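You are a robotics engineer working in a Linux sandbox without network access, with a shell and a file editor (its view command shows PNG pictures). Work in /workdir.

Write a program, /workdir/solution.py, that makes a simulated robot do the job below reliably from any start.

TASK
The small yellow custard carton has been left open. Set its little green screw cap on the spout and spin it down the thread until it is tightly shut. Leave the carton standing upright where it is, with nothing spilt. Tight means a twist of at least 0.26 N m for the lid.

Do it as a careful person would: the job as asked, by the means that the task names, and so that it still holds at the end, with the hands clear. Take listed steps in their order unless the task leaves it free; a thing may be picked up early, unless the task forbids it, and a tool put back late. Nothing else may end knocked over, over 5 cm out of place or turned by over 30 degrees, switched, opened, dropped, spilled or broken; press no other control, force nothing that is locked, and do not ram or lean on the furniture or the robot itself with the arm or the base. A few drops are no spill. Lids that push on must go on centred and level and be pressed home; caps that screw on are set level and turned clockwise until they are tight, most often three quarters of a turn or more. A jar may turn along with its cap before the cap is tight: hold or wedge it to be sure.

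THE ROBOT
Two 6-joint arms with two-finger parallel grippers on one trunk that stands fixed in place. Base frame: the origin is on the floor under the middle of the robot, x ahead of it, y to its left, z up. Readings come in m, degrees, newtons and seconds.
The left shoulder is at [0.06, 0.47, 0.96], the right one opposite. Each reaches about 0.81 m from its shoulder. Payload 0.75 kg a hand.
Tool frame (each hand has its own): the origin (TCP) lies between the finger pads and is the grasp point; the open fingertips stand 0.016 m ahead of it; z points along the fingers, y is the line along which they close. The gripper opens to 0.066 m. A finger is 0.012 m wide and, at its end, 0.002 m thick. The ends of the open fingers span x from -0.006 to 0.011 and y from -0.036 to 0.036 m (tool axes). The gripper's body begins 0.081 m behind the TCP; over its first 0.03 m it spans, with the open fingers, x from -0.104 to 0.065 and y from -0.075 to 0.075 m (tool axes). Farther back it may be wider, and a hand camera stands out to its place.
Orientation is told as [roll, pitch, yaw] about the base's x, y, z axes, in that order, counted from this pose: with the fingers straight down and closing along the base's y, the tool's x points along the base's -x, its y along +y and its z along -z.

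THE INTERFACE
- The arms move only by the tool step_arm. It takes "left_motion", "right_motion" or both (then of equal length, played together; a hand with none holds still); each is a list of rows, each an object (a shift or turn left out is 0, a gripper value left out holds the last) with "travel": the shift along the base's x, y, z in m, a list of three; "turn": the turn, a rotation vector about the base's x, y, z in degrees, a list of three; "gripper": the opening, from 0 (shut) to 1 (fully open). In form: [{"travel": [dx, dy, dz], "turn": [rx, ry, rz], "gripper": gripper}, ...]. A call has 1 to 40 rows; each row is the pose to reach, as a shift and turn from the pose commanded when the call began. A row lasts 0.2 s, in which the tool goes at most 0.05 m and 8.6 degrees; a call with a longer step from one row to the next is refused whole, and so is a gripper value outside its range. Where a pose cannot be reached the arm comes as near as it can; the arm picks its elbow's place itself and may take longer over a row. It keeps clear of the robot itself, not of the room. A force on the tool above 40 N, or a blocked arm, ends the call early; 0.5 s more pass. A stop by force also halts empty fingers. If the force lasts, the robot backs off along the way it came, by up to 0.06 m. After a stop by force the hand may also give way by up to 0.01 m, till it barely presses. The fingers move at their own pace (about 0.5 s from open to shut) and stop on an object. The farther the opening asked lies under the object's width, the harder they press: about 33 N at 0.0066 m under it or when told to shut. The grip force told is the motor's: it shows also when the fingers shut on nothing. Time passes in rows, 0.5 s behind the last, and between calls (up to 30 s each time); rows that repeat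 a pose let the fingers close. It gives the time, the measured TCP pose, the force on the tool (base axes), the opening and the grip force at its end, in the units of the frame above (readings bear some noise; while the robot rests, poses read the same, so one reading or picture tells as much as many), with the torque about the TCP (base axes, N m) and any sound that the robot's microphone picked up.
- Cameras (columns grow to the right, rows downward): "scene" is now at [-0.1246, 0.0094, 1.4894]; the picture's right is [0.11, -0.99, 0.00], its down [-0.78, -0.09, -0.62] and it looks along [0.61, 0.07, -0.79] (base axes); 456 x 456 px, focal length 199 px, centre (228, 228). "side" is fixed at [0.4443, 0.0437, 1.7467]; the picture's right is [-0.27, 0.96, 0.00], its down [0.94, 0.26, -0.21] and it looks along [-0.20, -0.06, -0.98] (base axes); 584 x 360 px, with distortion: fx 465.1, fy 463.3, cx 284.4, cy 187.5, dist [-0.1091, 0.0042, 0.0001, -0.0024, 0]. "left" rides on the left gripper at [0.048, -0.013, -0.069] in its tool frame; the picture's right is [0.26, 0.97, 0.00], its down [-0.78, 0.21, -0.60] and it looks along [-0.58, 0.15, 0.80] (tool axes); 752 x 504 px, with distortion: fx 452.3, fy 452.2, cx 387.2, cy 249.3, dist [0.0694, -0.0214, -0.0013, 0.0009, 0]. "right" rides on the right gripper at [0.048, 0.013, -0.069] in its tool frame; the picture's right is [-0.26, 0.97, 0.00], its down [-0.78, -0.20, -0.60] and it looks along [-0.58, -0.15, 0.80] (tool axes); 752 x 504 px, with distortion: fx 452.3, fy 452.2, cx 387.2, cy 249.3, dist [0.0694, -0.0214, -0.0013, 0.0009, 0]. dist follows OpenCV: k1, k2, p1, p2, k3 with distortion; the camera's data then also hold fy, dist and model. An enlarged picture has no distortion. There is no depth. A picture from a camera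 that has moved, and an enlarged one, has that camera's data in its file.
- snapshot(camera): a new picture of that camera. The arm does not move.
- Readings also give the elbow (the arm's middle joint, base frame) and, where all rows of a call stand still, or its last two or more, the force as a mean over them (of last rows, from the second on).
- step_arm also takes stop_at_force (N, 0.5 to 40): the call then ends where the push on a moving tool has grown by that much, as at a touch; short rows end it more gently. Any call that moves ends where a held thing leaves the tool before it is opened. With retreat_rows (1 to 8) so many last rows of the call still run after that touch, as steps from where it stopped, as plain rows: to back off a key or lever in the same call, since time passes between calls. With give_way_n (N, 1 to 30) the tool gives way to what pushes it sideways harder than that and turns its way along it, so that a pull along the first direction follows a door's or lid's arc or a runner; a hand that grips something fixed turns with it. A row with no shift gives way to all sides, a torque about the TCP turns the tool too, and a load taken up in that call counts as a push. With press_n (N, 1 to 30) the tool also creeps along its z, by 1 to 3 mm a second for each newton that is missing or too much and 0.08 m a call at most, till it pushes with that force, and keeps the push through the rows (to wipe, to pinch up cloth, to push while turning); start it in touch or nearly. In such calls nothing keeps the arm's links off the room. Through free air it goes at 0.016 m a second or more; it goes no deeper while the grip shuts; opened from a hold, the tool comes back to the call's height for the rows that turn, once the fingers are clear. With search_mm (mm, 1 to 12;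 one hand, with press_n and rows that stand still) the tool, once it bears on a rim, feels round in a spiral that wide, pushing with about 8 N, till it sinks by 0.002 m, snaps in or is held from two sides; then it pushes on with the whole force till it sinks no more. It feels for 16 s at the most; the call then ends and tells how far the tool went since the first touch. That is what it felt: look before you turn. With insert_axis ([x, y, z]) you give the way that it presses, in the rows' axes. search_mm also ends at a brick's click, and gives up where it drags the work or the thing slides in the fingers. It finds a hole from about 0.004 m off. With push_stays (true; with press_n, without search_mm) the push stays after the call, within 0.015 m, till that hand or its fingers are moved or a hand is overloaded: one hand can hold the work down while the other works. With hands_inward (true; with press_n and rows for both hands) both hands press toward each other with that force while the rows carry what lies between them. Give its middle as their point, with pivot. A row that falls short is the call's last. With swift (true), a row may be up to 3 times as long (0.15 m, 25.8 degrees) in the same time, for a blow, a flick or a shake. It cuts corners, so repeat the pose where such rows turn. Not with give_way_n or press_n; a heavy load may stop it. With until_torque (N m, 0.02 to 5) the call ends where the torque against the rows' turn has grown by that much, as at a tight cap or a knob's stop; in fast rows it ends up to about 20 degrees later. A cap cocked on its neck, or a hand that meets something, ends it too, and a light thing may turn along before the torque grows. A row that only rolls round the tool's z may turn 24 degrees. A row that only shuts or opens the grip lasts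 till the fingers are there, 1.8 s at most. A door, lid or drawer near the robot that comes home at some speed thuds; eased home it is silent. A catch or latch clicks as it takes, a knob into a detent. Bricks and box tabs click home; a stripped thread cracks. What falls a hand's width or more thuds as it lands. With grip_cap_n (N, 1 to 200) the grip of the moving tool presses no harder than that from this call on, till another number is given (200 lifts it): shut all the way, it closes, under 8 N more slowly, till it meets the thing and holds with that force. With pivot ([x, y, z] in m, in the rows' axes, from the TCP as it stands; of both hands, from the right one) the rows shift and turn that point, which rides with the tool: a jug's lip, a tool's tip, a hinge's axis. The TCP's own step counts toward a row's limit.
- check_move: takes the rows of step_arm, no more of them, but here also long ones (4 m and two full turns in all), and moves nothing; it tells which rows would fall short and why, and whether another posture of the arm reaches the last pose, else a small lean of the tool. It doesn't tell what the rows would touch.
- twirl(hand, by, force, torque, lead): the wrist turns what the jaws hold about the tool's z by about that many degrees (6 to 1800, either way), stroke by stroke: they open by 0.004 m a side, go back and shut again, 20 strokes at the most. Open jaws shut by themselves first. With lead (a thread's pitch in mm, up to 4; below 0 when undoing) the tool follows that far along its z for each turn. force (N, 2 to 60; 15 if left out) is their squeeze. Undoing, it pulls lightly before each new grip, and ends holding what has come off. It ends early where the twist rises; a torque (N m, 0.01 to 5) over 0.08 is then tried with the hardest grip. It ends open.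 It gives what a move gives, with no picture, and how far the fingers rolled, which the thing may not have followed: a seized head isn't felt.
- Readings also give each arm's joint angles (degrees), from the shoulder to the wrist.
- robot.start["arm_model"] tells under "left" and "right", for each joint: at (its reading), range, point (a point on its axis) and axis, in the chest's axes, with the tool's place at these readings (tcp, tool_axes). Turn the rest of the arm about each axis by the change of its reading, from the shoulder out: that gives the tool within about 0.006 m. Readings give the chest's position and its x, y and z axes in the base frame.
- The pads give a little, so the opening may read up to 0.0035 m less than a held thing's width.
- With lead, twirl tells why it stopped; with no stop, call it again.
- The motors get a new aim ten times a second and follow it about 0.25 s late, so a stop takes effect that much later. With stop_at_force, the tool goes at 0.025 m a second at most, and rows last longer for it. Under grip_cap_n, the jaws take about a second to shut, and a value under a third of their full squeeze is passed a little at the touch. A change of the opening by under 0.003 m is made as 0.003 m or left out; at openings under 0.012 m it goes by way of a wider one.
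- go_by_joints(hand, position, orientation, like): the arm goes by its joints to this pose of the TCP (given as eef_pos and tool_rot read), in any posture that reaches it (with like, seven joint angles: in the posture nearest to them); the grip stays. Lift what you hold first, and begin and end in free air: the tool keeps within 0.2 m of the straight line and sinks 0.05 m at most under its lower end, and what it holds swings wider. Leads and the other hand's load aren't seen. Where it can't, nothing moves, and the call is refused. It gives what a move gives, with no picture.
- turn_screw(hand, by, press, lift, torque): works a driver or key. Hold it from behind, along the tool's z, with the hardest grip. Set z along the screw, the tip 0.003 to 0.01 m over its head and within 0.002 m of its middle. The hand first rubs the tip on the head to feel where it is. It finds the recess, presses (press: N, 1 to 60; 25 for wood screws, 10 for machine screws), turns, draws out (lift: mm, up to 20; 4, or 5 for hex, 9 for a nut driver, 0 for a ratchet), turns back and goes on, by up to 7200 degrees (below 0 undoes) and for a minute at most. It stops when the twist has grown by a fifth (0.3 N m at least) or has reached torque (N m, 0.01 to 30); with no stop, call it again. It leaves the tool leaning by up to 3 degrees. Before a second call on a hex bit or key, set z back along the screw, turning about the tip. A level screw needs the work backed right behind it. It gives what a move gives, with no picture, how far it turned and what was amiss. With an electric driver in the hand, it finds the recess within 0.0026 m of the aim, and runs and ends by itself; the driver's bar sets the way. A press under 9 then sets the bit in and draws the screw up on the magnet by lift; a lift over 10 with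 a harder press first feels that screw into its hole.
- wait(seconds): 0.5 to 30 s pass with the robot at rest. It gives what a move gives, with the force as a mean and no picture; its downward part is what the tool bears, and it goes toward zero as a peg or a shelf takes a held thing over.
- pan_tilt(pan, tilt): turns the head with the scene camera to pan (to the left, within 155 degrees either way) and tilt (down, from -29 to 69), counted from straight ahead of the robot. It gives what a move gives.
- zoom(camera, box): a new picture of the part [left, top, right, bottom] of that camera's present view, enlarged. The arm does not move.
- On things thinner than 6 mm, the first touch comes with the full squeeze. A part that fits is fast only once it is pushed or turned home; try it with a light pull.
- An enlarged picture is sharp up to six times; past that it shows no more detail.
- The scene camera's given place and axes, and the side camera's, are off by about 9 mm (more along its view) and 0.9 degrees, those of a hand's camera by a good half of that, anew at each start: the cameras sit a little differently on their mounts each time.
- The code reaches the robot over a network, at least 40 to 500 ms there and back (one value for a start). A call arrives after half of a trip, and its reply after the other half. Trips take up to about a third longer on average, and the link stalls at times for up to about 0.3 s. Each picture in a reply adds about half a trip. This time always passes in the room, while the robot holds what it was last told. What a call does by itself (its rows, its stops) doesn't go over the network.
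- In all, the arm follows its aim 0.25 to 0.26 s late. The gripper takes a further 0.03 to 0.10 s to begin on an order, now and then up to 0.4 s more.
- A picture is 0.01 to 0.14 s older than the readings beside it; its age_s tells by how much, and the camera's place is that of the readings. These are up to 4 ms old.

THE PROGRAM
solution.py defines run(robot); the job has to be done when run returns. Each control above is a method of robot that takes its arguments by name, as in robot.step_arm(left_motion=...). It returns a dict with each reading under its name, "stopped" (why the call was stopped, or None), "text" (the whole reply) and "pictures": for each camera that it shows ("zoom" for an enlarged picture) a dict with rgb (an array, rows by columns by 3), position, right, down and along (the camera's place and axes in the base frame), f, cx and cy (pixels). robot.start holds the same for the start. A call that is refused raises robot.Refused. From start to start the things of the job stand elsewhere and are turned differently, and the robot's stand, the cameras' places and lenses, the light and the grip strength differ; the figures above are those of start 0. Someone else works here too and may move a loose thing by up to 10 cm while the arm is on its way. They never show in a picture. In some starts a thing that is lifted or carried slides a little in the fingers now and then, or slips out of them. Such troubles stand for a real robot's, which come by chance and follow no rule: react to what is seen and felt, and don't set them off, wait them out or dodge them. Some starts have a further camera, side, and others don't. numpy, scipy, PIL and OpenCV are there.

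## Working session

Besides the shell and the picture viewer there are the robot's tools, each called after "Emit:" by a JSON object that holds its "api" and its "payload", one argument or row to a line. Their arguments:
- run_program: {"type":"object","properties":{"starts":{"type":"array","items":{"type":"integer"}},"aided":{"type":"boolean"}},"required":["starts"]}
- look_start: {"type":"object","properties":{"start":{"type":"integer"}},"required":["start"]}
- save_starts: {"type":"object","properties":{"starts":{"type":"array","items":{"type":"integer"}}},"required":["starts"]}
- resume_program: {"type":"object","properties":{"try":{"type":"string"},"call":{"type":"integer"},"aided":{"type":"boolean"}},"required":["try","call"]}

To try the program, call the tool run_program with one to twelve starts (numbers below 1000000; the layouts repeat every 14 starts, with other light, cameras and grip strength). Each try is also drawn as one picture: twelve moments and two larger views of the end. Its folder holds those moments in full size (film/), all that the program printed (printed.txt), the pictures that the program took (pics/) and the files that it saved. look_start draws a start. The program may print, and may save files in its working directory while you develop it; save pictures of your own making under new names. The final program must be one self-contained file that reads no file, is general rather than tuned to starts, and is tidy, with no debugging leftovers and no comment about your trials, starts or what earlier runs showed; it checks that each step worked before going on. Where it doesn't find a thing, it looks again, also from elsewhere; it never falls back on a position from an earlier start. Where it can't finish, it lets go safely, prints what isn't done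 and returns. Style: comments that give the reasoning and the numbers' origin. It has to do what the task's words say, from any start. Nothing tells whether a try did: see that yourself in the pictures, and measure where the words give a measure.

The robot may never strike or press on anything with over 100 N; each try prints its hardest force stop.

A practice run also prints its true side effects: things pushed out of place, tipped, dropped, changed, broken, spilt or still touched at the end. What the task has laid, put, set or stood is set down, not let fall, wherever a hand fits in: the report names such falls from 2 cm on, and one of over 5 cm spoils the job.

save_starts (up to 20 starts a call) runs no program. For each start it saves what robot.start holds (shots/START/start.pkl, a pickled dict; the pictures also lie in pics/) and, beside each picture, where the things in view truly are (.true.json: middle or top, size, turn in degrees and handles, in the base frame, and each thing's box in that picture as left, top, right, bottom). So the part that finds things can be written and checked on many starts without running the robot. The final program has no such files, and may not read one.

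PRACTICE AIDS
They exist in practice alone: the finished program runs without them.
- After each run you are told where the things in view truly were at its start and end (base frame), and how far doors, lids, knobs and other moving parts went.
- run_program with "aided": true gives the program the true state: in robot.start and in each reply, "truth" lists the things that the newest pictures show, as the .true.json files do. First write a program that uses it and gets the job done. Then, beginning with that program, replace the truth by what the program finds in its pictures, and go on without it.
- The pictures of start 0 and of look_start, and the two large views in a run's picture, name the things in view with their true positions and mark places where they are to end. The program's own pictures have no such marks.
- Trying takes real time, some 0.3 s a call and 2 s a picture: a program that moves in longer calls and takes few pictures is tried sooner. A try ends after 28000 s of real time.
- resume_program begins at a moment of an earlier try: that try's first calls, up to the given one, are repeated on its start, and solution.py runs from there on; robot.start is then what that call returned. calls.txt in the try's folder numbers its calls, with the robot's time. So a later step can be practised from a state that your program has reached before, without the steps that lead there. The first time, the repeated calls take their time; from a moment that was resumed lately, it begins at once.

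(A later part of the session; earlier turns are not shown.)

Emit:
{"api": "run_program", "payload": {
  "starts": [38,1042,2043,3044,4045,55046,60047,170048,380049,990050]
}}

```text
start 38: the program ran to its end; ended at 229 s after 158 calls; force stops 0; side effects: none; picture: runs/027_start38/film.png
truly, at the start (base frame, m): custard carton middle [0.448, 0.122, 0.956], turned 57.0 degrees; lid middle [0.46, 0.0, 0.895], turned 90.0 degrees; mug middle [0.659, 0.113, 1.294], turned -122.0 degrees; mug middle [0.66, 0.281, 1.294], turned -129.0 degrees
truly, at the end (base frame, m): custard carton middle [0.444, 0.126, 0.956], turned 54.0 degrees; lid middle [0.444, 0.126, 1.021], turned 115.0 degrees; fruit bowl middle [0.6, 0.55, 0.932], turned 90.0 degrees; mug middle [0.663, 0.445, 1.294], turned -120.0 degrees; mug middle [0.66, 0.281, 1.294], turned -129.0 degrees
truly, parts that move: dresser top drawer slides from 0 (shut) to 300 (open) mm: 0 at the start, 0 to 0 on the way, 0 at the end; dresser third drawer slides from 0 (shut) to 300 (open) mm: 0 at the start, 0 to 0 on the way, 0 at the end
The cap sits 4.6 mm deep on the spout.
The cap is 5.3 mm deep and takes a twist of 0.00 N m.
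The cap is 6.1 mm deep and takes a twist of 0.04 N m.
The cap is 6.8 mm deep and takes a twist of 0.03 N m.
The cap is 7.5 mm deep and takes a twist of 0.47 N m.
The cap is 7.5 mm deep and takes a twist of 0.38 N m.
The carton is tightly shut.

start 1042: the program ran to its end; ended at 317 s after 213 calls; force stops 0; side effects: none; picture: runs/027_start1042/film.png
truly, at the start (base frame, m): custard carton middle [0.485, 0.07, 0.956], turned -48.0 degrees; lid middle [0.41, -0.05, 0.895], turned 90.0 degrees; mug middle [0.609, 0.063, 1.294], turned -122.0 degrees; mug middle [0.61, 0.232, 1.294], turned -129.0 degrees; apple middle [0.66, 0.1, 0.92], turned 90.0 degrees; soup bowl middle [0.665, -0.107, 1.281], turned -89.0 degrees; mug middle [0.613, 0.395, 1.294], turned -120.0 degrees; apple middle [0.66, 0.0, 0.92], turned 140.0 degrees
truly, at the end (base frame, m): custard carton middle [0.498, 0.073, 0.956], turned -43.0 degrees; fruit bowl middle [0.55, 0.5, 0.932], turned 90.0 degrees; mug middle [0.613, 0.395, 1.294], turned -120.0 degrees; mug middle [0.61, 0.232, 1.294], turned -129.0 degrees; soup bowl middle [0.668, -0.308, 1.281], turned -90.0 degrees; lid middle [0.498, 0.073, 1.021], turned -172.0 degrees; dresser top drawer middle [0.482, -0.292, 0.739], slid to 0.0 (shut 0.0, open 0.3)
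truly, parts that move: dresser top drawer slides from 0 (shut) to 300 (open) mm: 0 at the start, 0 to 0 on the way, 0 at the end; dresser third drawer slides from 0 (shut) to 300 (open) mm: 0 at the start, 0 to 0 on the way, 0 at the end
The cap sits 4.7 mm deep on the spout.
The cap is 7.5 mm deep and takes a twist of 0.63 N m.
The cap is 7.5 mm deep and takes a twist of 0.53 N m.
The carton is tightly shut.

start 2043: the program ran to its end; ended at 466 s after 291 calls; force stops 0; side effects: none; picture: runs/027_start2043/film.png
truly, at the start (base frame, m): custard carton middle [0.528, 0.161, 0.956], turned 40.0 degrees; lid middle [0.41, -0.1, 0.895], turned 90.0 degrees; mug middle [0.609, 0.013, 1.294], turned -122.0 degrees; soup bowl middle [0.664, -0.157, 1.281], turned -89.0 degrees; apple middle [0.66, -0.05, 0.92], turned 140.0 degrees; apple middle [0.66, -0.15, 0.923], turned -170.0 degrees; apple middle [0.66, 0.05, 0.92], turned 90.0 degrees; mug middle [0.61, 0.181, 1.294], turned -129.0 degrees; fruit bowl middle [0.55, 0.45, 0.932], turned 90.0 degrees
truly, at the end (base frame, m): custard carton middle [0.525, 0.162, 0.956], turned 43.0 degrees; fruit bowl middle [0.55, 0.45, 0.932], turned 90.0 degrees; lid middle [0.525, 0.162, 1.021], turned -119.0 degrees; mug middle [0.613, 0.345, 1.294], turned -120.0 degrees; soup bowl middle [0.668, -0.358, 1.281], turned -90.0 degrees; mug middle [0.61, 0.181, 1.294], turned -129.0 degrees; dresser top drawer middle [0.482, -0.342, 0.739], slid to 0.0 (shut 0.0, open 0.3); cake plate middle [0.681, 0.572, 1.26], turned -81.0 degrees; cake plate middle [0.681, 0.572, 1.269], turned -58.0 degrees; cake plate middle [0.681, 0.572, 1.279], turned -35.0 degrees; cake plate middle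 [0.681, 0.572, 1.288], turned -12.0 degrees; apple middle [0.66, -0.25, 0.92], turned -120.0 degrees; cake plate middle [0.681, 0.572, 1.297], turned 11.0 degrees
truly, parts that move: dresser top drawer slides from 0 (shut) to 300 (open) mm: 0 at the start, 0 to 0 on the way, 0 at the end; dresser third drawer slides from 0 (shut) to 300 (open) mm: 0 at the start, 0 to 0 on the way, 0 at the end
The cap sits 4.6 mm deep on the spout.
Trouble: the right arm fell short of its goal.
Trouble: the right arm fell short of its goal.
Trouble: the right arm fell short of its goal.
Trouble: the right arm fell short of its goal.
The cap is 5.2 mm deep and takes a twist of 0.00 N m.
The cap is 5.6 mm deep and takes a twist of 0.00 N m.
The cap is 6.1 mm deep and takes a twist of 0.00 N m.
The cap is 6.6 mm deep and takes a twist of 0.13 N m.
The cap is 7.1 mm deep and takes a twist of 0.13 N m.
The cap is 7.5 mm deep and takes a twist of 0.56 N m.
The cap is 7.6 mm deep and takes a twist of 0.53 N m.
The cap is 7.6 mm deep and takes a twist of 0.49 N m.
The carton is tightly shut.

start 3044: the program ran to its end; ended at 245 s after 168 calls; force stops 0; side effects: none; picture: runs/027_start3044/film.png
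truly, at the start (base frame, m): custard carton middle [0.485, 0.07, 0.956], turned -48.0 degrees; lid middle [0.41, -0.05, 0.895], turned 90.0 degrees; mug middle [0.609, 0.063, 1.294], turned -122.0 degrees; mug middle [0.61, 0.231, 1.294], turned -129.0 degrees; soup bowl middle [0.664, -0.107, 1.281], turned -89.0 degrees; apple middle [0.66, -0.1, 0.923], turned -170.0 degrees
truly, at the end (base frame, m): custard carton middle [0.472, 0.077, 0.956], turned -47.0 degrees; fruit bowl middle [0.55, 0.5, 0.932], turned 90.0 degrees; mug middle [0.613, 0.395, 1.294], turned -120.0 degrees; mug middle [0.61, 0.231, 1.294], turned -129.0 degrees; lid middle [0.472, 0.077, 1.021], turned -178.0 degrees; soup bowl middle [0.668, -0.308, 1.281], turned -90.0 degrees; dresser top drawer middle [0.482, -0.292, 0.739], slid to 0.0 (shut 0.0, open 0.3)
truly, parts that move: dresser top drawer slides from 0 (shut) to 300 (open) mm: 0 at the start, 0 to 0 on the way, 0 at the end; dresser third drawer slides from 0 (shut) to 300 (open) mm: 0 at the start, 0 to 0 on the way, 0 at the end
The cap sits 4.7 mm deep on the spout.
The cap is 7.3 mm deep and takes a twist of 0.07 N m.
The cap is 7.6 mm deep and takes a twist of 0.50 N m.
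The carton is tightly shut.

start 4045: the program ran to its end; ended at 322 s after 183 calls; force stops 0; side effects: none; picture: runs/027_start4045/film.png
truly, at the start (base frame, m): custard carton middle [0.528, 0.161, 0.956], turned 40.0 degrees; lid middle [0.41, -0.1, 0.895], turned 90.0 degrees; mug middle [0.61, 0.181, 1.294], turned -129.0 degrees; mug middle [0.609, 0.013, 1.294], turned -122.0 degrees; mug middle [0.613, 0.345, 1.294], turned -120.0 degrees; fruit bowl middle [0.55, 0.45, 0.932], turned 90.0 degrees; soup bowl middle [0.664, -0.157, 1.281], turned -89.0 degrees; apple middle [0.66, -0.05, 0.92], turned 140.0 degrees; apple middle [0.66, -0.15, 0.923], turned -170.0 degrees; apple middle [0.66, 0.05, 0.92], turned 90.0 degrees
truly, at the end (base frame, m): custard carton middle [0.525, 0.163, 0.956], turned 42.0 degrees; fruit bowl middle [0.55, 0.45, 0.932], turned 90.0 degrees; lid middle [0.525, 0.163, 1.021], turned -152.0 degrees; mug middle [0.613, 0.345, 1.294], turned -120.0 degrees; soup bowl middle [0.668, -0.358, 1.281], turned -90.0 degrees; mug middle [0.61, 0.181, 1.294], turned -129.0 degrees; dresser top drawer middle [0.482, -0.342, 0.739], slid to 0.0 (shut 0.0, open 0.3); cake plate middle [0.681, 0.572, 1.26], turned -81.0 degrees; cake plate middle [0.681, 0.572, 1.269], turned -58.0 degrees; cake plate middle [0.681, 0.572, 1.279], turned -35.0 degrees; cake plate middle [0.681, 0.572, 1.288], turned -12.0 degrees; apple middle [0.66, -0.25, 0.92], turned -120.0 degrees; cake plate middle [0.681, 0.572, 1.297], turned 11.0 degrees
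truly, parts that move: dresser top drawer slides from 0 (shut) to 300 (open) mm: 0 at the start, 0 to 0 on the way, 0 at the end; dresser third drawer slides from 0 (shut) to 300 (open) mm: 0 at the start, 0 to 0 on the way, 0 at the end
The cap sits 4.6 mm deep on the spout.
The cap is 5.0 mm deep and takes a twist of 0.01 N m.
The cap is 5.6 mm deep and takes a twist of 0.06 N m.
The cap is 6.0 mm deep and takes a twist of 0.01 N m.
The cap is 6.5 mm deep and takes a twist of 0.02 N m.
The cap is 7.1 mm deep and takes a twist of 0.00 N m.
The cap is 7.5 mm deep and takes a twist of 0.35 N m.
The cap is 7.6 mm deep and takes a twist of 0.63 N m.
The cap is 7.6 mm deep and takes a twist of 0.65 N m.
The carton is tightly shut.

start 55046: the program ran to its end; ended at 297 s after 185 calls; force stops 0; side effects: none; picture: runs/027_start55046/film.png
truly, at the start (base frame, m): custard carton middle [0.405, 0.054, 0.956], turned -16.0 degrees; lid middle [0.41, -0.05, 0.895], turned 90.0 degrees; mug middle [0.609, 0.063, 1.294], turned -122.0 degrees; mug middle [0.61, 0.231, 1.294], turned -129.0 degrees; soup bowl middle [0.664, -0.107, 1.281], turned -89.0 degrees
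truly, at the end (base frame, m): custard carton middle [0.404, 0.053, 0.956], turned -11.0 degrees; fruit bowl middle [0.55, 0.5, 0.932], turned 90.0 degrees; mug middle [0.613, 0.395, 1.294], turned -120.0 degrees; lid middle [0.404, 0.053, 1.021], turned -169.0 degrees; mug middle [0.61, 0.231, 1.294], turned -129.0 degrees; soup bowl middle [0.668, -0.308, 1.281], turned -90.0 degrees; dresser top drawer middle [0.482, -0.292, 0.739], slid to 0.0 (shut 0.0, open 0.3)
truly, parts that move: dresser top drawer slides from 0 (shut) to 300 (open) mm: 0 at the start, 0 to 0 on the way, 0 at the end; dresser third drawer slides from 0 (shut) to 300 (open) mm: 0 at the start, 0 to 0 on the way, 0 at the end
The cap sits 4.7 mm deep on the spout.
The cap is 5.2 mm deep and takes a twist of 0.00 N m.
The cap is 5.8 mm deep and takes a twist of 0.00 N m.
The cap is 6.4 mm deep and takes a twist of 0.07 N m.
The cap is 7.0 mm deep and takes a twist of 0.06 N m.
The cap is 7.5 mm deep and takes a twist of 0.37 N m.
The cap is 7.6 mm deep and takes a twist of 0.59 N m.
The cap is 7.6 mm deep and takes a twist of 0.46 N m.
The carton is tightly shut.

start 60047: the program ran to its end; ended at 396 s after 215 calls; force stops 0; side effects: none; picture: runs/027_start60047/film.png
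truly, at the start (base frame, m): custard carton middle [0.527, -0.032, 0.956], turned 173.0 degrees; lid middle [0.46, -0.05, 0.895], turned 90.0 degrees; mug middle [0.659, 0.063, 1.294], turned -122.0 degrees; mug middle [0.66, 0.231, 1.294], turned -129.0 degrees
truly, at the end (base frame, m): custard carton middle [0.532, -0.035, 0.956], turned 173.0 degrees; fruit bowl middle [0.6, 0.5, 0.932], turned 90.0 degrees; mug middle [0.663, 0.395, 1.294], turned -120.0 degrees; mug middle [0.66, 0.231, 1.294], turned -129.0 degrees
truly, parts that move: dresser top drawer slides from 0 (shut) to 300 (open) mm: 0 at the start, 0 to 0 on the way, 0 at the end; dresser third drawer slides from 0 (shut) to 300 (open) mm: 0 at the start, 0 to 0 on the way, 0 at the end
The cap sits 4.6 mm deep on the spout.
The cap is 7.6 mm deep and takes a twist of 0.36 N m.
The cap is 7.6 mm deep and takes a twist of 0.39 N m.
The cap is 7.5 mm deep and takes a twist of 0.38 N m.
The carton is tightly shut.

start 170048: the program ran to its end; ended at 240 s after 147 calls; force stops 0; side effects: none; picture: runs/027_start170048/film.png
truly, at the start (base frame, m): custard carton middle [0.473, 0.087, 0.956], turned -82.0 degrees; lid middle [0.41, -0.05, 0.895], turned 90.0 degrees; mug middle [0.61, 0.231, 1.294], turned -129.0 degrees; mug middle [0.609, 0.063, 1.294], turned -122.0 degrees; soup bowl middle [0.664, -0.107, 1.281], turned -89.0 degrees; mug middle [0.613, 0.395, 1.294], turned -120.0 degrees; apple middle [0.66, 0.1, 0.92], turned 90.0 degrees; apple middle [0.66, -0.1, 0.923], turned -170.0 degrees; apple middle [0.66, 0.0, 0.92], turned 140.0 degrees
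truly, at the end (base frame, m): custard carton middle [0.467, 0.089, 0.956], turned -85.0 degrees; fruit bowl middle [0.55, 0.5, 0.932], turned 90.0 degrees; mug middle [0.613, 0.395, 1.294], turned -120.0 degrees; lid middle [0.467, 0.089, 1.021], turned 177.0 degrees; mug middle [0.61, 0.231, 1.294], turned -129.0 degrees; soup bowl middle [0.668, -0.308, 1.281], turned -90.0 degrees; dresser top drawer middle [0.482, -0.292, 0.739], slid to 0.0 (shut 0.0, open 0.3)
truly, parts that move: dresser top drawer slides from 0 (shut) to 300 (open) mm: 0 at the start, 0 to 0 on the way, 0 at the end; dresser third drawer slides from 0 (shut) to 300 (open) mm: 0 at the start, 0 to 0 on the way, 0 at the end
The cap sits 4.7 mm deep on the spout.
The cap is 5.6 mm deep and takes a twist of 0.00 N m.
The cap is 6.2 mm deep and takes a twist of 0.00 N m.
The cap is 6.9 mm deep and takes a twist of 0.00 N m.
The cap is 7.5 mm deep and takes a twist of 0.48 N m.
The cap is 7.6 mm deep and takes a twist of 0.45 N m.
The carton is tightly shut.

start 380049: the program ran to its end; ended at 252 s after 183 calls; force stops 0; side effects: none; picture: runs/027_start380049/film.png
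truly, at the start (base frame, m): custard carton middle [0.437, 0.167, 0.956], turned 127.0 degrees; lid middle [0.41, -0.1, 0.895], turned 90.0 degrees; mug middle [0.61, 0.181, 1.294], turned -129.0 degrees; mug middle [0.609, 0.013, 1.294], turned -122.0 degrees; mug middle [0.613, 0.345, 1.294], turned -120.0 degrees; fruit bowl middle [0.55, 0.45, 0.932], turned 90.0 degrees; soup bowl middle [0.664, -0.157, 1.281], turned -89.0 degrees; apple middle [0.66, -0.05, 0.92], turned 140.0 degrees; apple middle [0.66, -0.15, 0.923], turned -170.0 degrees; apple middle [0.66, 0.05, 0.92], turned 90.0 degrees
truly, at the end (base frame, m): custard carton middle [0.43, 0.166, 0.956], turned 127.0 degrees; lid middle [0.43, 0.166, 1.021], turned -159.0 degrees; fruit bowl middle [0.55, 0.45, 0.932], turned 90.0 degrees; mug middle [0.613, 0.345, 1.294], turned -120.0 degrees; soup bowl middle [0.668, -0.358, 1.281], turned -90.0 degrees; dresser top drawer middle [0.482, -0.342, 0.739], slid to 0.0 (shut 0.0, open 0.3); mug middle [0.61, 0.181, 1.294], turned -129.0 degrees; cake plate middle [0.681, 0.572, 1.26], turned -81.0 degrees; cake plate middle [0.681, 0.572, 1.269], turned -58.0 degrees; cake plate middle [0.681, 0.572, 1.279], turned -35.0 degrees; cake plate middle [0.681, 0.572, 1.288], turned -12.0 degrees; apple middle [0.66, -0.25, 0.92], turned -120.0 degrees; cake plate middle [0.681, 0.572, 1.297], turned 11.0 degrees
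truly, parts that move: dresser top drawer slides from 0 (shut) to 300 (open) mm: 0 at the start, 0 to 0 on the way, 0 at the end; dresser third drawer slides from 0 (shut) to 300 (open) mm: 0 at the start, 0 to 0 on the way, 0 at the end
The cap sits 4.5 mm deep on the spout.
The cap is 7.4 mm deep and takes a twist of 0.23 N m.
The cap is 7.5 mm deep and takes a twist of 0.24 N m.
The cap is 7.5 mm deep and takes a twist of 0.62 N m.
The carton is tightly shut.

start 990050: the program ran to its end; ended at 255 s after 183 calls; force stops 0; side effects: none; picture: runs/027_start990050/film.png
truly, at the start (base frame, m): custard carton middle [0.405, 0.054, 0.956], turned -16.0 degrees; lid middle [0.41, -0.05, 0.895], turned 90.0 degrees; mug middle [0.61, 0.231, 1.294], turned -129.0 degrees; mug middle [0.609, 0.063, 1.294], turned -122.0 degrees; apple middle [0.66, 0.1, 0.92], turned 90.0 degrees; mug middle [0.613, 0.395, 1.294], turned -120.0 degrees; soup bowl middle [0.664, -0.107, 1.281], turned -89.0 degrees; apple middle [0.66, 0.0, 0.92], turned 140.0 degrees; apple middle [0.66, -0.1, 0.923], turned -170.0 degrees
truly, at the end (base frame, m): custard carton middle [0.405, 0.053, 0.956], turned -10.0 degrees; fruit bowl middle [0.55, 0.5, 0.932], turned 90.0 degrees; mug middle [0.613, 0.395, 1.294], turned -120.0 degrees; lid middle [0.405, 0.053, 1.021], turned -158.0 degrees; mug middle [0.61, 0.231, 1.294], turned -129.0 degrees; soup bowl middle [0.668, -0.308, 1.281], turned -90.0 degrees; dresser top drawer middle [0.482, -0.292, 0.739], slid to 0.0 (shut 0.0, open 0.3)
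truly, parts that move: dresser top drawer slides from 0 (shut) to 300 (open) mm: 0 at the start, 0 to 0 on the way, 0 at the end; dresser third drawer slides from 0 (shut) to 300 (open) mm: 0 at the start, 0 to 0 on the way, 0 at the end
The cap sits 4.7 mm deep on the spout.
The cap is 5.2 mm deep and takes a twist of 0.00 N m.
The cap is 5.8 mm deep and takes a twist of 0.00 N m.
The cap is 6.5 mm deep and takes a twist of 0.01 N m.
The cap is 7.0 mm deep and takes a twist of 0.00 N m.
The cap is 7.6 mm deep and takes a twist of 0.45 N m.
The cap is 7.6 mm deep and takes a twist of 0.00 N m.
The cap is 7.6 mm deep and takes a twist of 0.55 N m.
The carton is tightly shut.
```

```bash
cd /workdir && ls && wc -l src/*.py && cat runs/027_start2043/trace.txt | head -120
```

```text
__pycache__
an1.py
an10.py
an11.py
an12.py
an13.py
an14.py
an15.py
an16.py
an17.py
an18.py
an19.py
an2.py
an20.py
an3.py
an4.py
an5.py
an6.py
an7.py
an8.py
an9.py
build.sh
collect.py
data
e1.py
e2.py
e3.py
e4.py
ed.py
ev.py
ev1.py
ev2.py
exp.sh
exp014.py
lib.py
pics
proto.py
replay.py
runs
sheet.py
shots
show.py
solution.py
src
start0
state.pkl
state10.pkl
state7.pkl
state9.pkl
sumry.py
t_cal.py
t_cal2.py
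t_cp.py
t_fr.py
t_fr2.py
t_ls.py
t_moved.py
t_plan.py
t_set.py
t_slide.py
t_sp.py
t_turn.py
t_tw.py
t_tw2.py
v
vis.py
vis_old.py
  438 src/1_see.py
  189 src/2_arm.py
  161 src/3_plan.py
  536 src/4_job.py
   73 src/9_dev.py
 1397 total
1   L move [ 299.9  420.  1117.3] [-20  25   0] err [-0.1  0.  -2.7]
2   R move [ 297.  -421.5 1128.3] [20 26  1] err [-3.  -1.5  8.3]
4 == survey
6     locate_carton q0.77 [ 512.3  148.2 1040.2] [-1.1  1. ] yaw 39  
6 == pick left Grasp(room=np.float64(0.028014997888326176), heading=np.float64(-58.40336638475037), lean=45)
7   L move [ 400.2  -82.1 1067.7] [-58  44   0] err [  1.4  -1.2 -10.3]
9   L move [396.6 -79.1 942.8] [-59  45   0] err [-2.2  1.8 -1.5]
10     cap_outline q0.90 [414.7 -93.1 880.8] [ 1.6 -2.8]   
11   L settle [406.8 -79.4 914.3] [-58  42   0] err [0.3 0.6 1.6]
12     cap_outline q0.97 [415.2 -94.2 882. ] [ 1.5 -2.3]   
13   L settle [413.6 -89.6 900.8] [-58  42   0] err [ 0.6  1.  -0.4]
14     cap_outline q0.93 [415.6 -94.4 882.6] [ 1.5 -2.1]   
15   L grip [412.9 -90.3 901. ] [-58  42   0] gap 26.2 eff [-0.7  0.4 -0.3  0.   0. ] 0.03 tz -0.02 
16   L move [414.  -91.3 913.4] [-58  42   0] err [ 1.1 -1.  -2.6]
17     cap_outline q0.98 [416.6 -94.5 895.9] [ 1.5 -2.9]   
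17 == seat_cap
18   L move [396.7 -63.8 954.3] [-58  42   0] err [ 0.4 -1.   3.8]
19   L move [ 397.2  -65.3 1071.3] [-59  42   0] err [ 0.5 -1.5 -6.7]
20   L move [ 494.   156.  1083.4] [-4 46  1] err [-0.  -0.2  5.4]
22   L move [ 494.9  157.8 1074.4] [-3 45  0] err [ 0.9  1.6 -0.9]
23     cap_outline q0.95 [ 500.1  158.1 1055.2] [0.4 0.2]   
23     spout_outline q0.84 [ 534.2  171.1 1017.9] [ 1.4 -1.1]   
24   L move [ 529.9  171.9 1050.8] [-4 44  1] err [ 0.1  1.8 -2.4]
25     cap_outline q0.96 [ 534.7  172.3 1031.9] [ 1.5 -0.9]   
25     spout_outline q0.70 [ 534.1  168.9 1018.9] [ 1.7 -1. ]   
26   L settle [ 530.1  168.9 1044.2] [-4 44  1] err [ 0.5  0.6 -0.6]
27     cap_outline q0.85 [ 534.8  169.4 1025.2] [ 1.6 -1.1]   
27     spout_outline q0.71 [ 534.1  169.1 1019.4] [ 1.8 -1. ]   
28   L settle [ 529.8  168.5 1040.5] [-4 44  1] err [ 0.3 -0.1 -0.9]
29   L move [ 529.1  169.3 1034.4] [-4 44  1] err [-0.2  0.6  0.6]
30     locate_capped q0.74 [ 534.7  169.8 1015. ] [ 1.4 -0.8]  depth 4.5 
31   L grip [ 529.1  169.2 1034.3] [-4 44  1] gap 46.2 eff [-0.2 -0.9 -2.1  0.   0.3] 0.00 tz -0.19 
32   L move [ 529.5  168.6 1049.2] [-3 44  1] err [ 0.  -0.4  2.8]
33   L settle [ 517.2  170.4 1046.7] [-5 43  1] err [-0.3  0.  -0.1]
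34     locate_capped q0.71 [ 533.5  169.7 1013.9] [ 1.3 -1.2]  depth 4.6 
34     yaw 41
34 >>> The cap sits 4.6 mm deep on the spout.
34 == hold_carton 46.0
35   L settle [ 516.5  177.4 1046.2] [-26  46   0] err [-0.6 -0.2  1.1]
36     locate_capped q0.71 [ 532.1  166.2 1010.3] [ 2.3 -1.3]  depth 4.5 
36     yaw 40
37   L settle [ 519.7  181.6 1041.3] [-48  49  -2] err [ 0.4 -0.4 -0.2]
38     locate_capped q0.66 [ 527.7  158.4 1012.4] [ 2.6 -0.6]  depth 4.5 
38     yaw 40
39   L settle [ 522.1  182.1 1039. ] [-69  53  -5] err [ 0.4  0.6 -3.7]
40     locate_capped q0.68 [ 526.3  157.4 1016.2] [ 2.5 -0.1]  depth 4.5 
40     yaw 38
41   R grip [ 295.6 -422.8 1128.3] [20 26  1] gap 65.9 eff [-0.1 -0.3 -1.6  0.1  0.1] -0.01 tz -0.07 
42   R go_by_joints [ 414.1   40.3 1059.3] [47 70 -1] gap 65.9 eff [ 0.4  4.  -0.6 -0.  -0.4] -0.04 tz -0.38 
43   R settle [439.7  72.1 990.1] [47 76  0] err [-1.4 -0.5  0.1]
44     locate_carton q0.95 [ 549.6  150.7 1033. ] [ 4.6 -0.4] yaw 38  
45   R settle [ 496.5   98.7 1001.3] [28 79 18] err [ 0.4  1.4 -2.5]
46     locate_carton q0.91 [ 549.   154.9 1032.3] [7.  1.3] yaw 39  
47   R settle [ 529.3  137.  1000.7] [15 81 32] err [ 0.7  0.2 -1.3]
48     locate_carton q0.82 [ 544.8  152.3 1032.8] [ 3.3 -1.4] yaw 39  
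49   R settle [ 522.6  143.4 1029.7] [-27  86  74] err [-3.8  7.7 29.3]
49 >>> Trouble: the right arm fell short of its goal.
49 == survey
50   L move [ 513.1  220.  1073.5] [-70  54  -4] err [ 0.  -1.1  4.2]
51   L move [ 297.7  420.3 1129.4] [-21  26   1] err [-2.3  0.3  9.4]
52   R grip [ 525.   140.8 1030.1] [-26  87  73] gap 65.9 eff [ 0.7  0.7  1.1 -0.1 -0.2] -0.10 tz -0.17 
53   R move [ 486.    95.9 1023.4] [-16  86  63] err [ 1.9 -1.  -7.7]
54   R move [ 431.2   37.4 1111.6] [-23  86  70] err [-0.2 -0.1  6. ]
55   R go_by_joints [ 303.2 -419.5 1116.8] [20 24  0] gap 65.9 eff [-0.3 -2.2  1.4  0.1  0.4] 0.01 tz -0.07 
57     locate_carton q0.75 [ 504.7  146.3 1044.4] [-2.6  0.5] yaw 39  
58   L move [ 496.1  169.7 1067.5] [-24  44   0] err [  0.8  -0.2 -10.5]
60   L move [ 495.8  169.3 1082.3] [-24  46   0] err [ 0.5 -0.6  5. ]
61     cap_outline q0.94 [ 531.4  168.3 1009.7] [ 3.6 -1.4]   
62   L settle [ 517.3  174.4 1042.8] [-23  42  -1] err [-0.4 -0.   1. ]
63     locate_capped q0.68 [ 532.1  166.4 1011.5] [ 2.2 -1.3]  depth 4.6 
63     yaw 40
63 == hold_carton 45.0
64   L settle [ 517.2  180.  1039.3] [-45  47  -2] err [-2.  -0.3 -3.5]
65     locate_capped q0.69 [ 528.3  159.9 1011.7] [ 2.7 -0.8]  depth 4.5 
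65     yaw 40
66   L settle [ 521.4  183.5 1037.9] [-64  53  -5] err [ 0.9  1.3 -4.2]
67     locate_capped q0.73 [ 526.5  156.7 1015.7] [2.4 0. ]  depth 4.4 
67     yaw 38
68   R grip [ 301.  -420.3 1114.9] [20 24  0] gap 65.9 eff [ 0.1  0.2  0.5 -0.  -0.2] -0.02 tz 0.02 
69   R go_by_joints [ 408.9   40.7 1059.2] [45 70 -1] gap 65.9 eff [-0.2  3.  -1.2 -0.1 -0.4] -0.09 tz -0.40 
70   R settle [434.9  72.3 989.7] [45 76  0] err [-1.9  0.1 -0.3]
71     locate_carton q0.98 [ 551.9  150.3 1030.8] [7.4 1. ] yaw 37  
72   R settle [ 495.3   98.9 1003.6] [25 76 20] err [-0.2  1.1 -2.1]
73     locate_carton q0.88 [ 551.1  153.7 1028.1] [9.2 2.4] yaw 38  
74   R settle [529.7 137.3 999.3] [19 79 25] err [0.6 1.8 0.3]
75     locate_carton q0.86 [ 545.1  151.5 1029.5] [ 3.9 -0.8] yaw 38  
76   R settle [ 527.9  138.1 1032.4] [-28  86  73] err [ 2.1  3.1 34.9]
76 >>> Trouble: the right arm fell short of its goal.
76 == survey
77   L move [ 508.7  219.1 1069.3] [-64  53  -5] err [-0.3 -1.9  0.5]
78   L move [ 297.3  419.6 1127.6] [-20  26   0] err [-2.7 -0.4  7.6]
79   R grip [ 532.6  135.  1022. ] [-14  86  59] gap 65.9 eff [-0.7  2.3  0.8  0.1 -0.4] 0.07 tz -0.25 
80   R move [ 492.6   92.2 1010.8] [ 0 85 45] err [  2.6  -0.6 -13.6]
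81   R move [ 437.2   35.7 1102.9] [-6 85 50] err [ 1.3 -0.3  7.2]
82   R go_by_joints [ 302.8 -419.6 1116.1] [20 24  0] gap 65.9 eff [-0.3 -2.   1.1  0.1  0.3] -0.02 tz -0.08 
84     locate_carton q0.67 [ 534.1  153.5 1021.7] [-2.9  0.4] yaw 44  
85   L move [ 495.5  170.  1066.8] [-24  44   1] err [  0.2   0.6 -11.2]
87   L move [ 495.8  170.4 1081.3] [-23  45   0] err [0.5 1.  4. ]
88     cap_outline q0.92 [ 531.1  168.5 1009.7] [ 3.7 -1.6]   
89   L settle [ 516.7  174.3 1038.6] [-23  41   0] err [-0.7 -0.2 -3.2]
90     locate_capped q0.67 [ 531.8  166.5 1011.5] [ 2.2 -1.2]  depth 4.6 
90     yaw 41
90 == hold_carton 46.0
91   L settle [ 518.4  180.5 1043. ] [-45  47  -2] err [-0.8  0.3  0.2]
92     locate_capped q0.67 [ 527.8  160.2 1011.5] [ 2.8 -0.9]  depth 4.5 
92     yaw 40
93   L settle [ 521.   182.3 1039.9] [-64  53  -5] err [ 1.  -0.1 -2.2]
94     locate_capped q0.73 [ 526.4  156.5 1015.4] [2.4 0. ]  depth 4.4 
94     yaw 38
95   R grip [ 301.4 -420.7 1115. ] [20 24  0] gap 65.9 eff [-0.4  0.5  1.1  0.1 -0.3] -0.01 tz -0.03 
96   R go_by_joints [ 410.4   39.1 1059. ] [46 70 -1] gap 65.9 eff [-0.2  3.2 -1.2 -0.1 -0.4] -0.08 tz -0.36 
97   R settle [435.8  70.7 989.7] [46 76  0] err [-2.3 -0.1 -0.3]
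98     locate_carton q0.95 [ 551.6  150.8 1031.6] [6.9 0.7] yaw 37  
99   R settle [ 496.1   98.4 1003.9] [24 76 22] err [-0.2  0.9 -1.9]
100     locate_carton q0.88 [ 549.7  153.4 1029.3] [8.5 1.9] yaw 39  
101   R settle [530.  136.4 999.6] [18 80 28] err [ 1.7  1.2 -0.1]
102     locate_carton q0.86 [ 545.   151.8 1030.4] [ 4.1 -0.8] yaw 39  
103   R settle [ 526.2  140.8 1030.1] [-19  86  65] err [ 0.3  5.7 31.6]
103 >>> Trouble: the right arm fell short of its goal.
103 == survey
```

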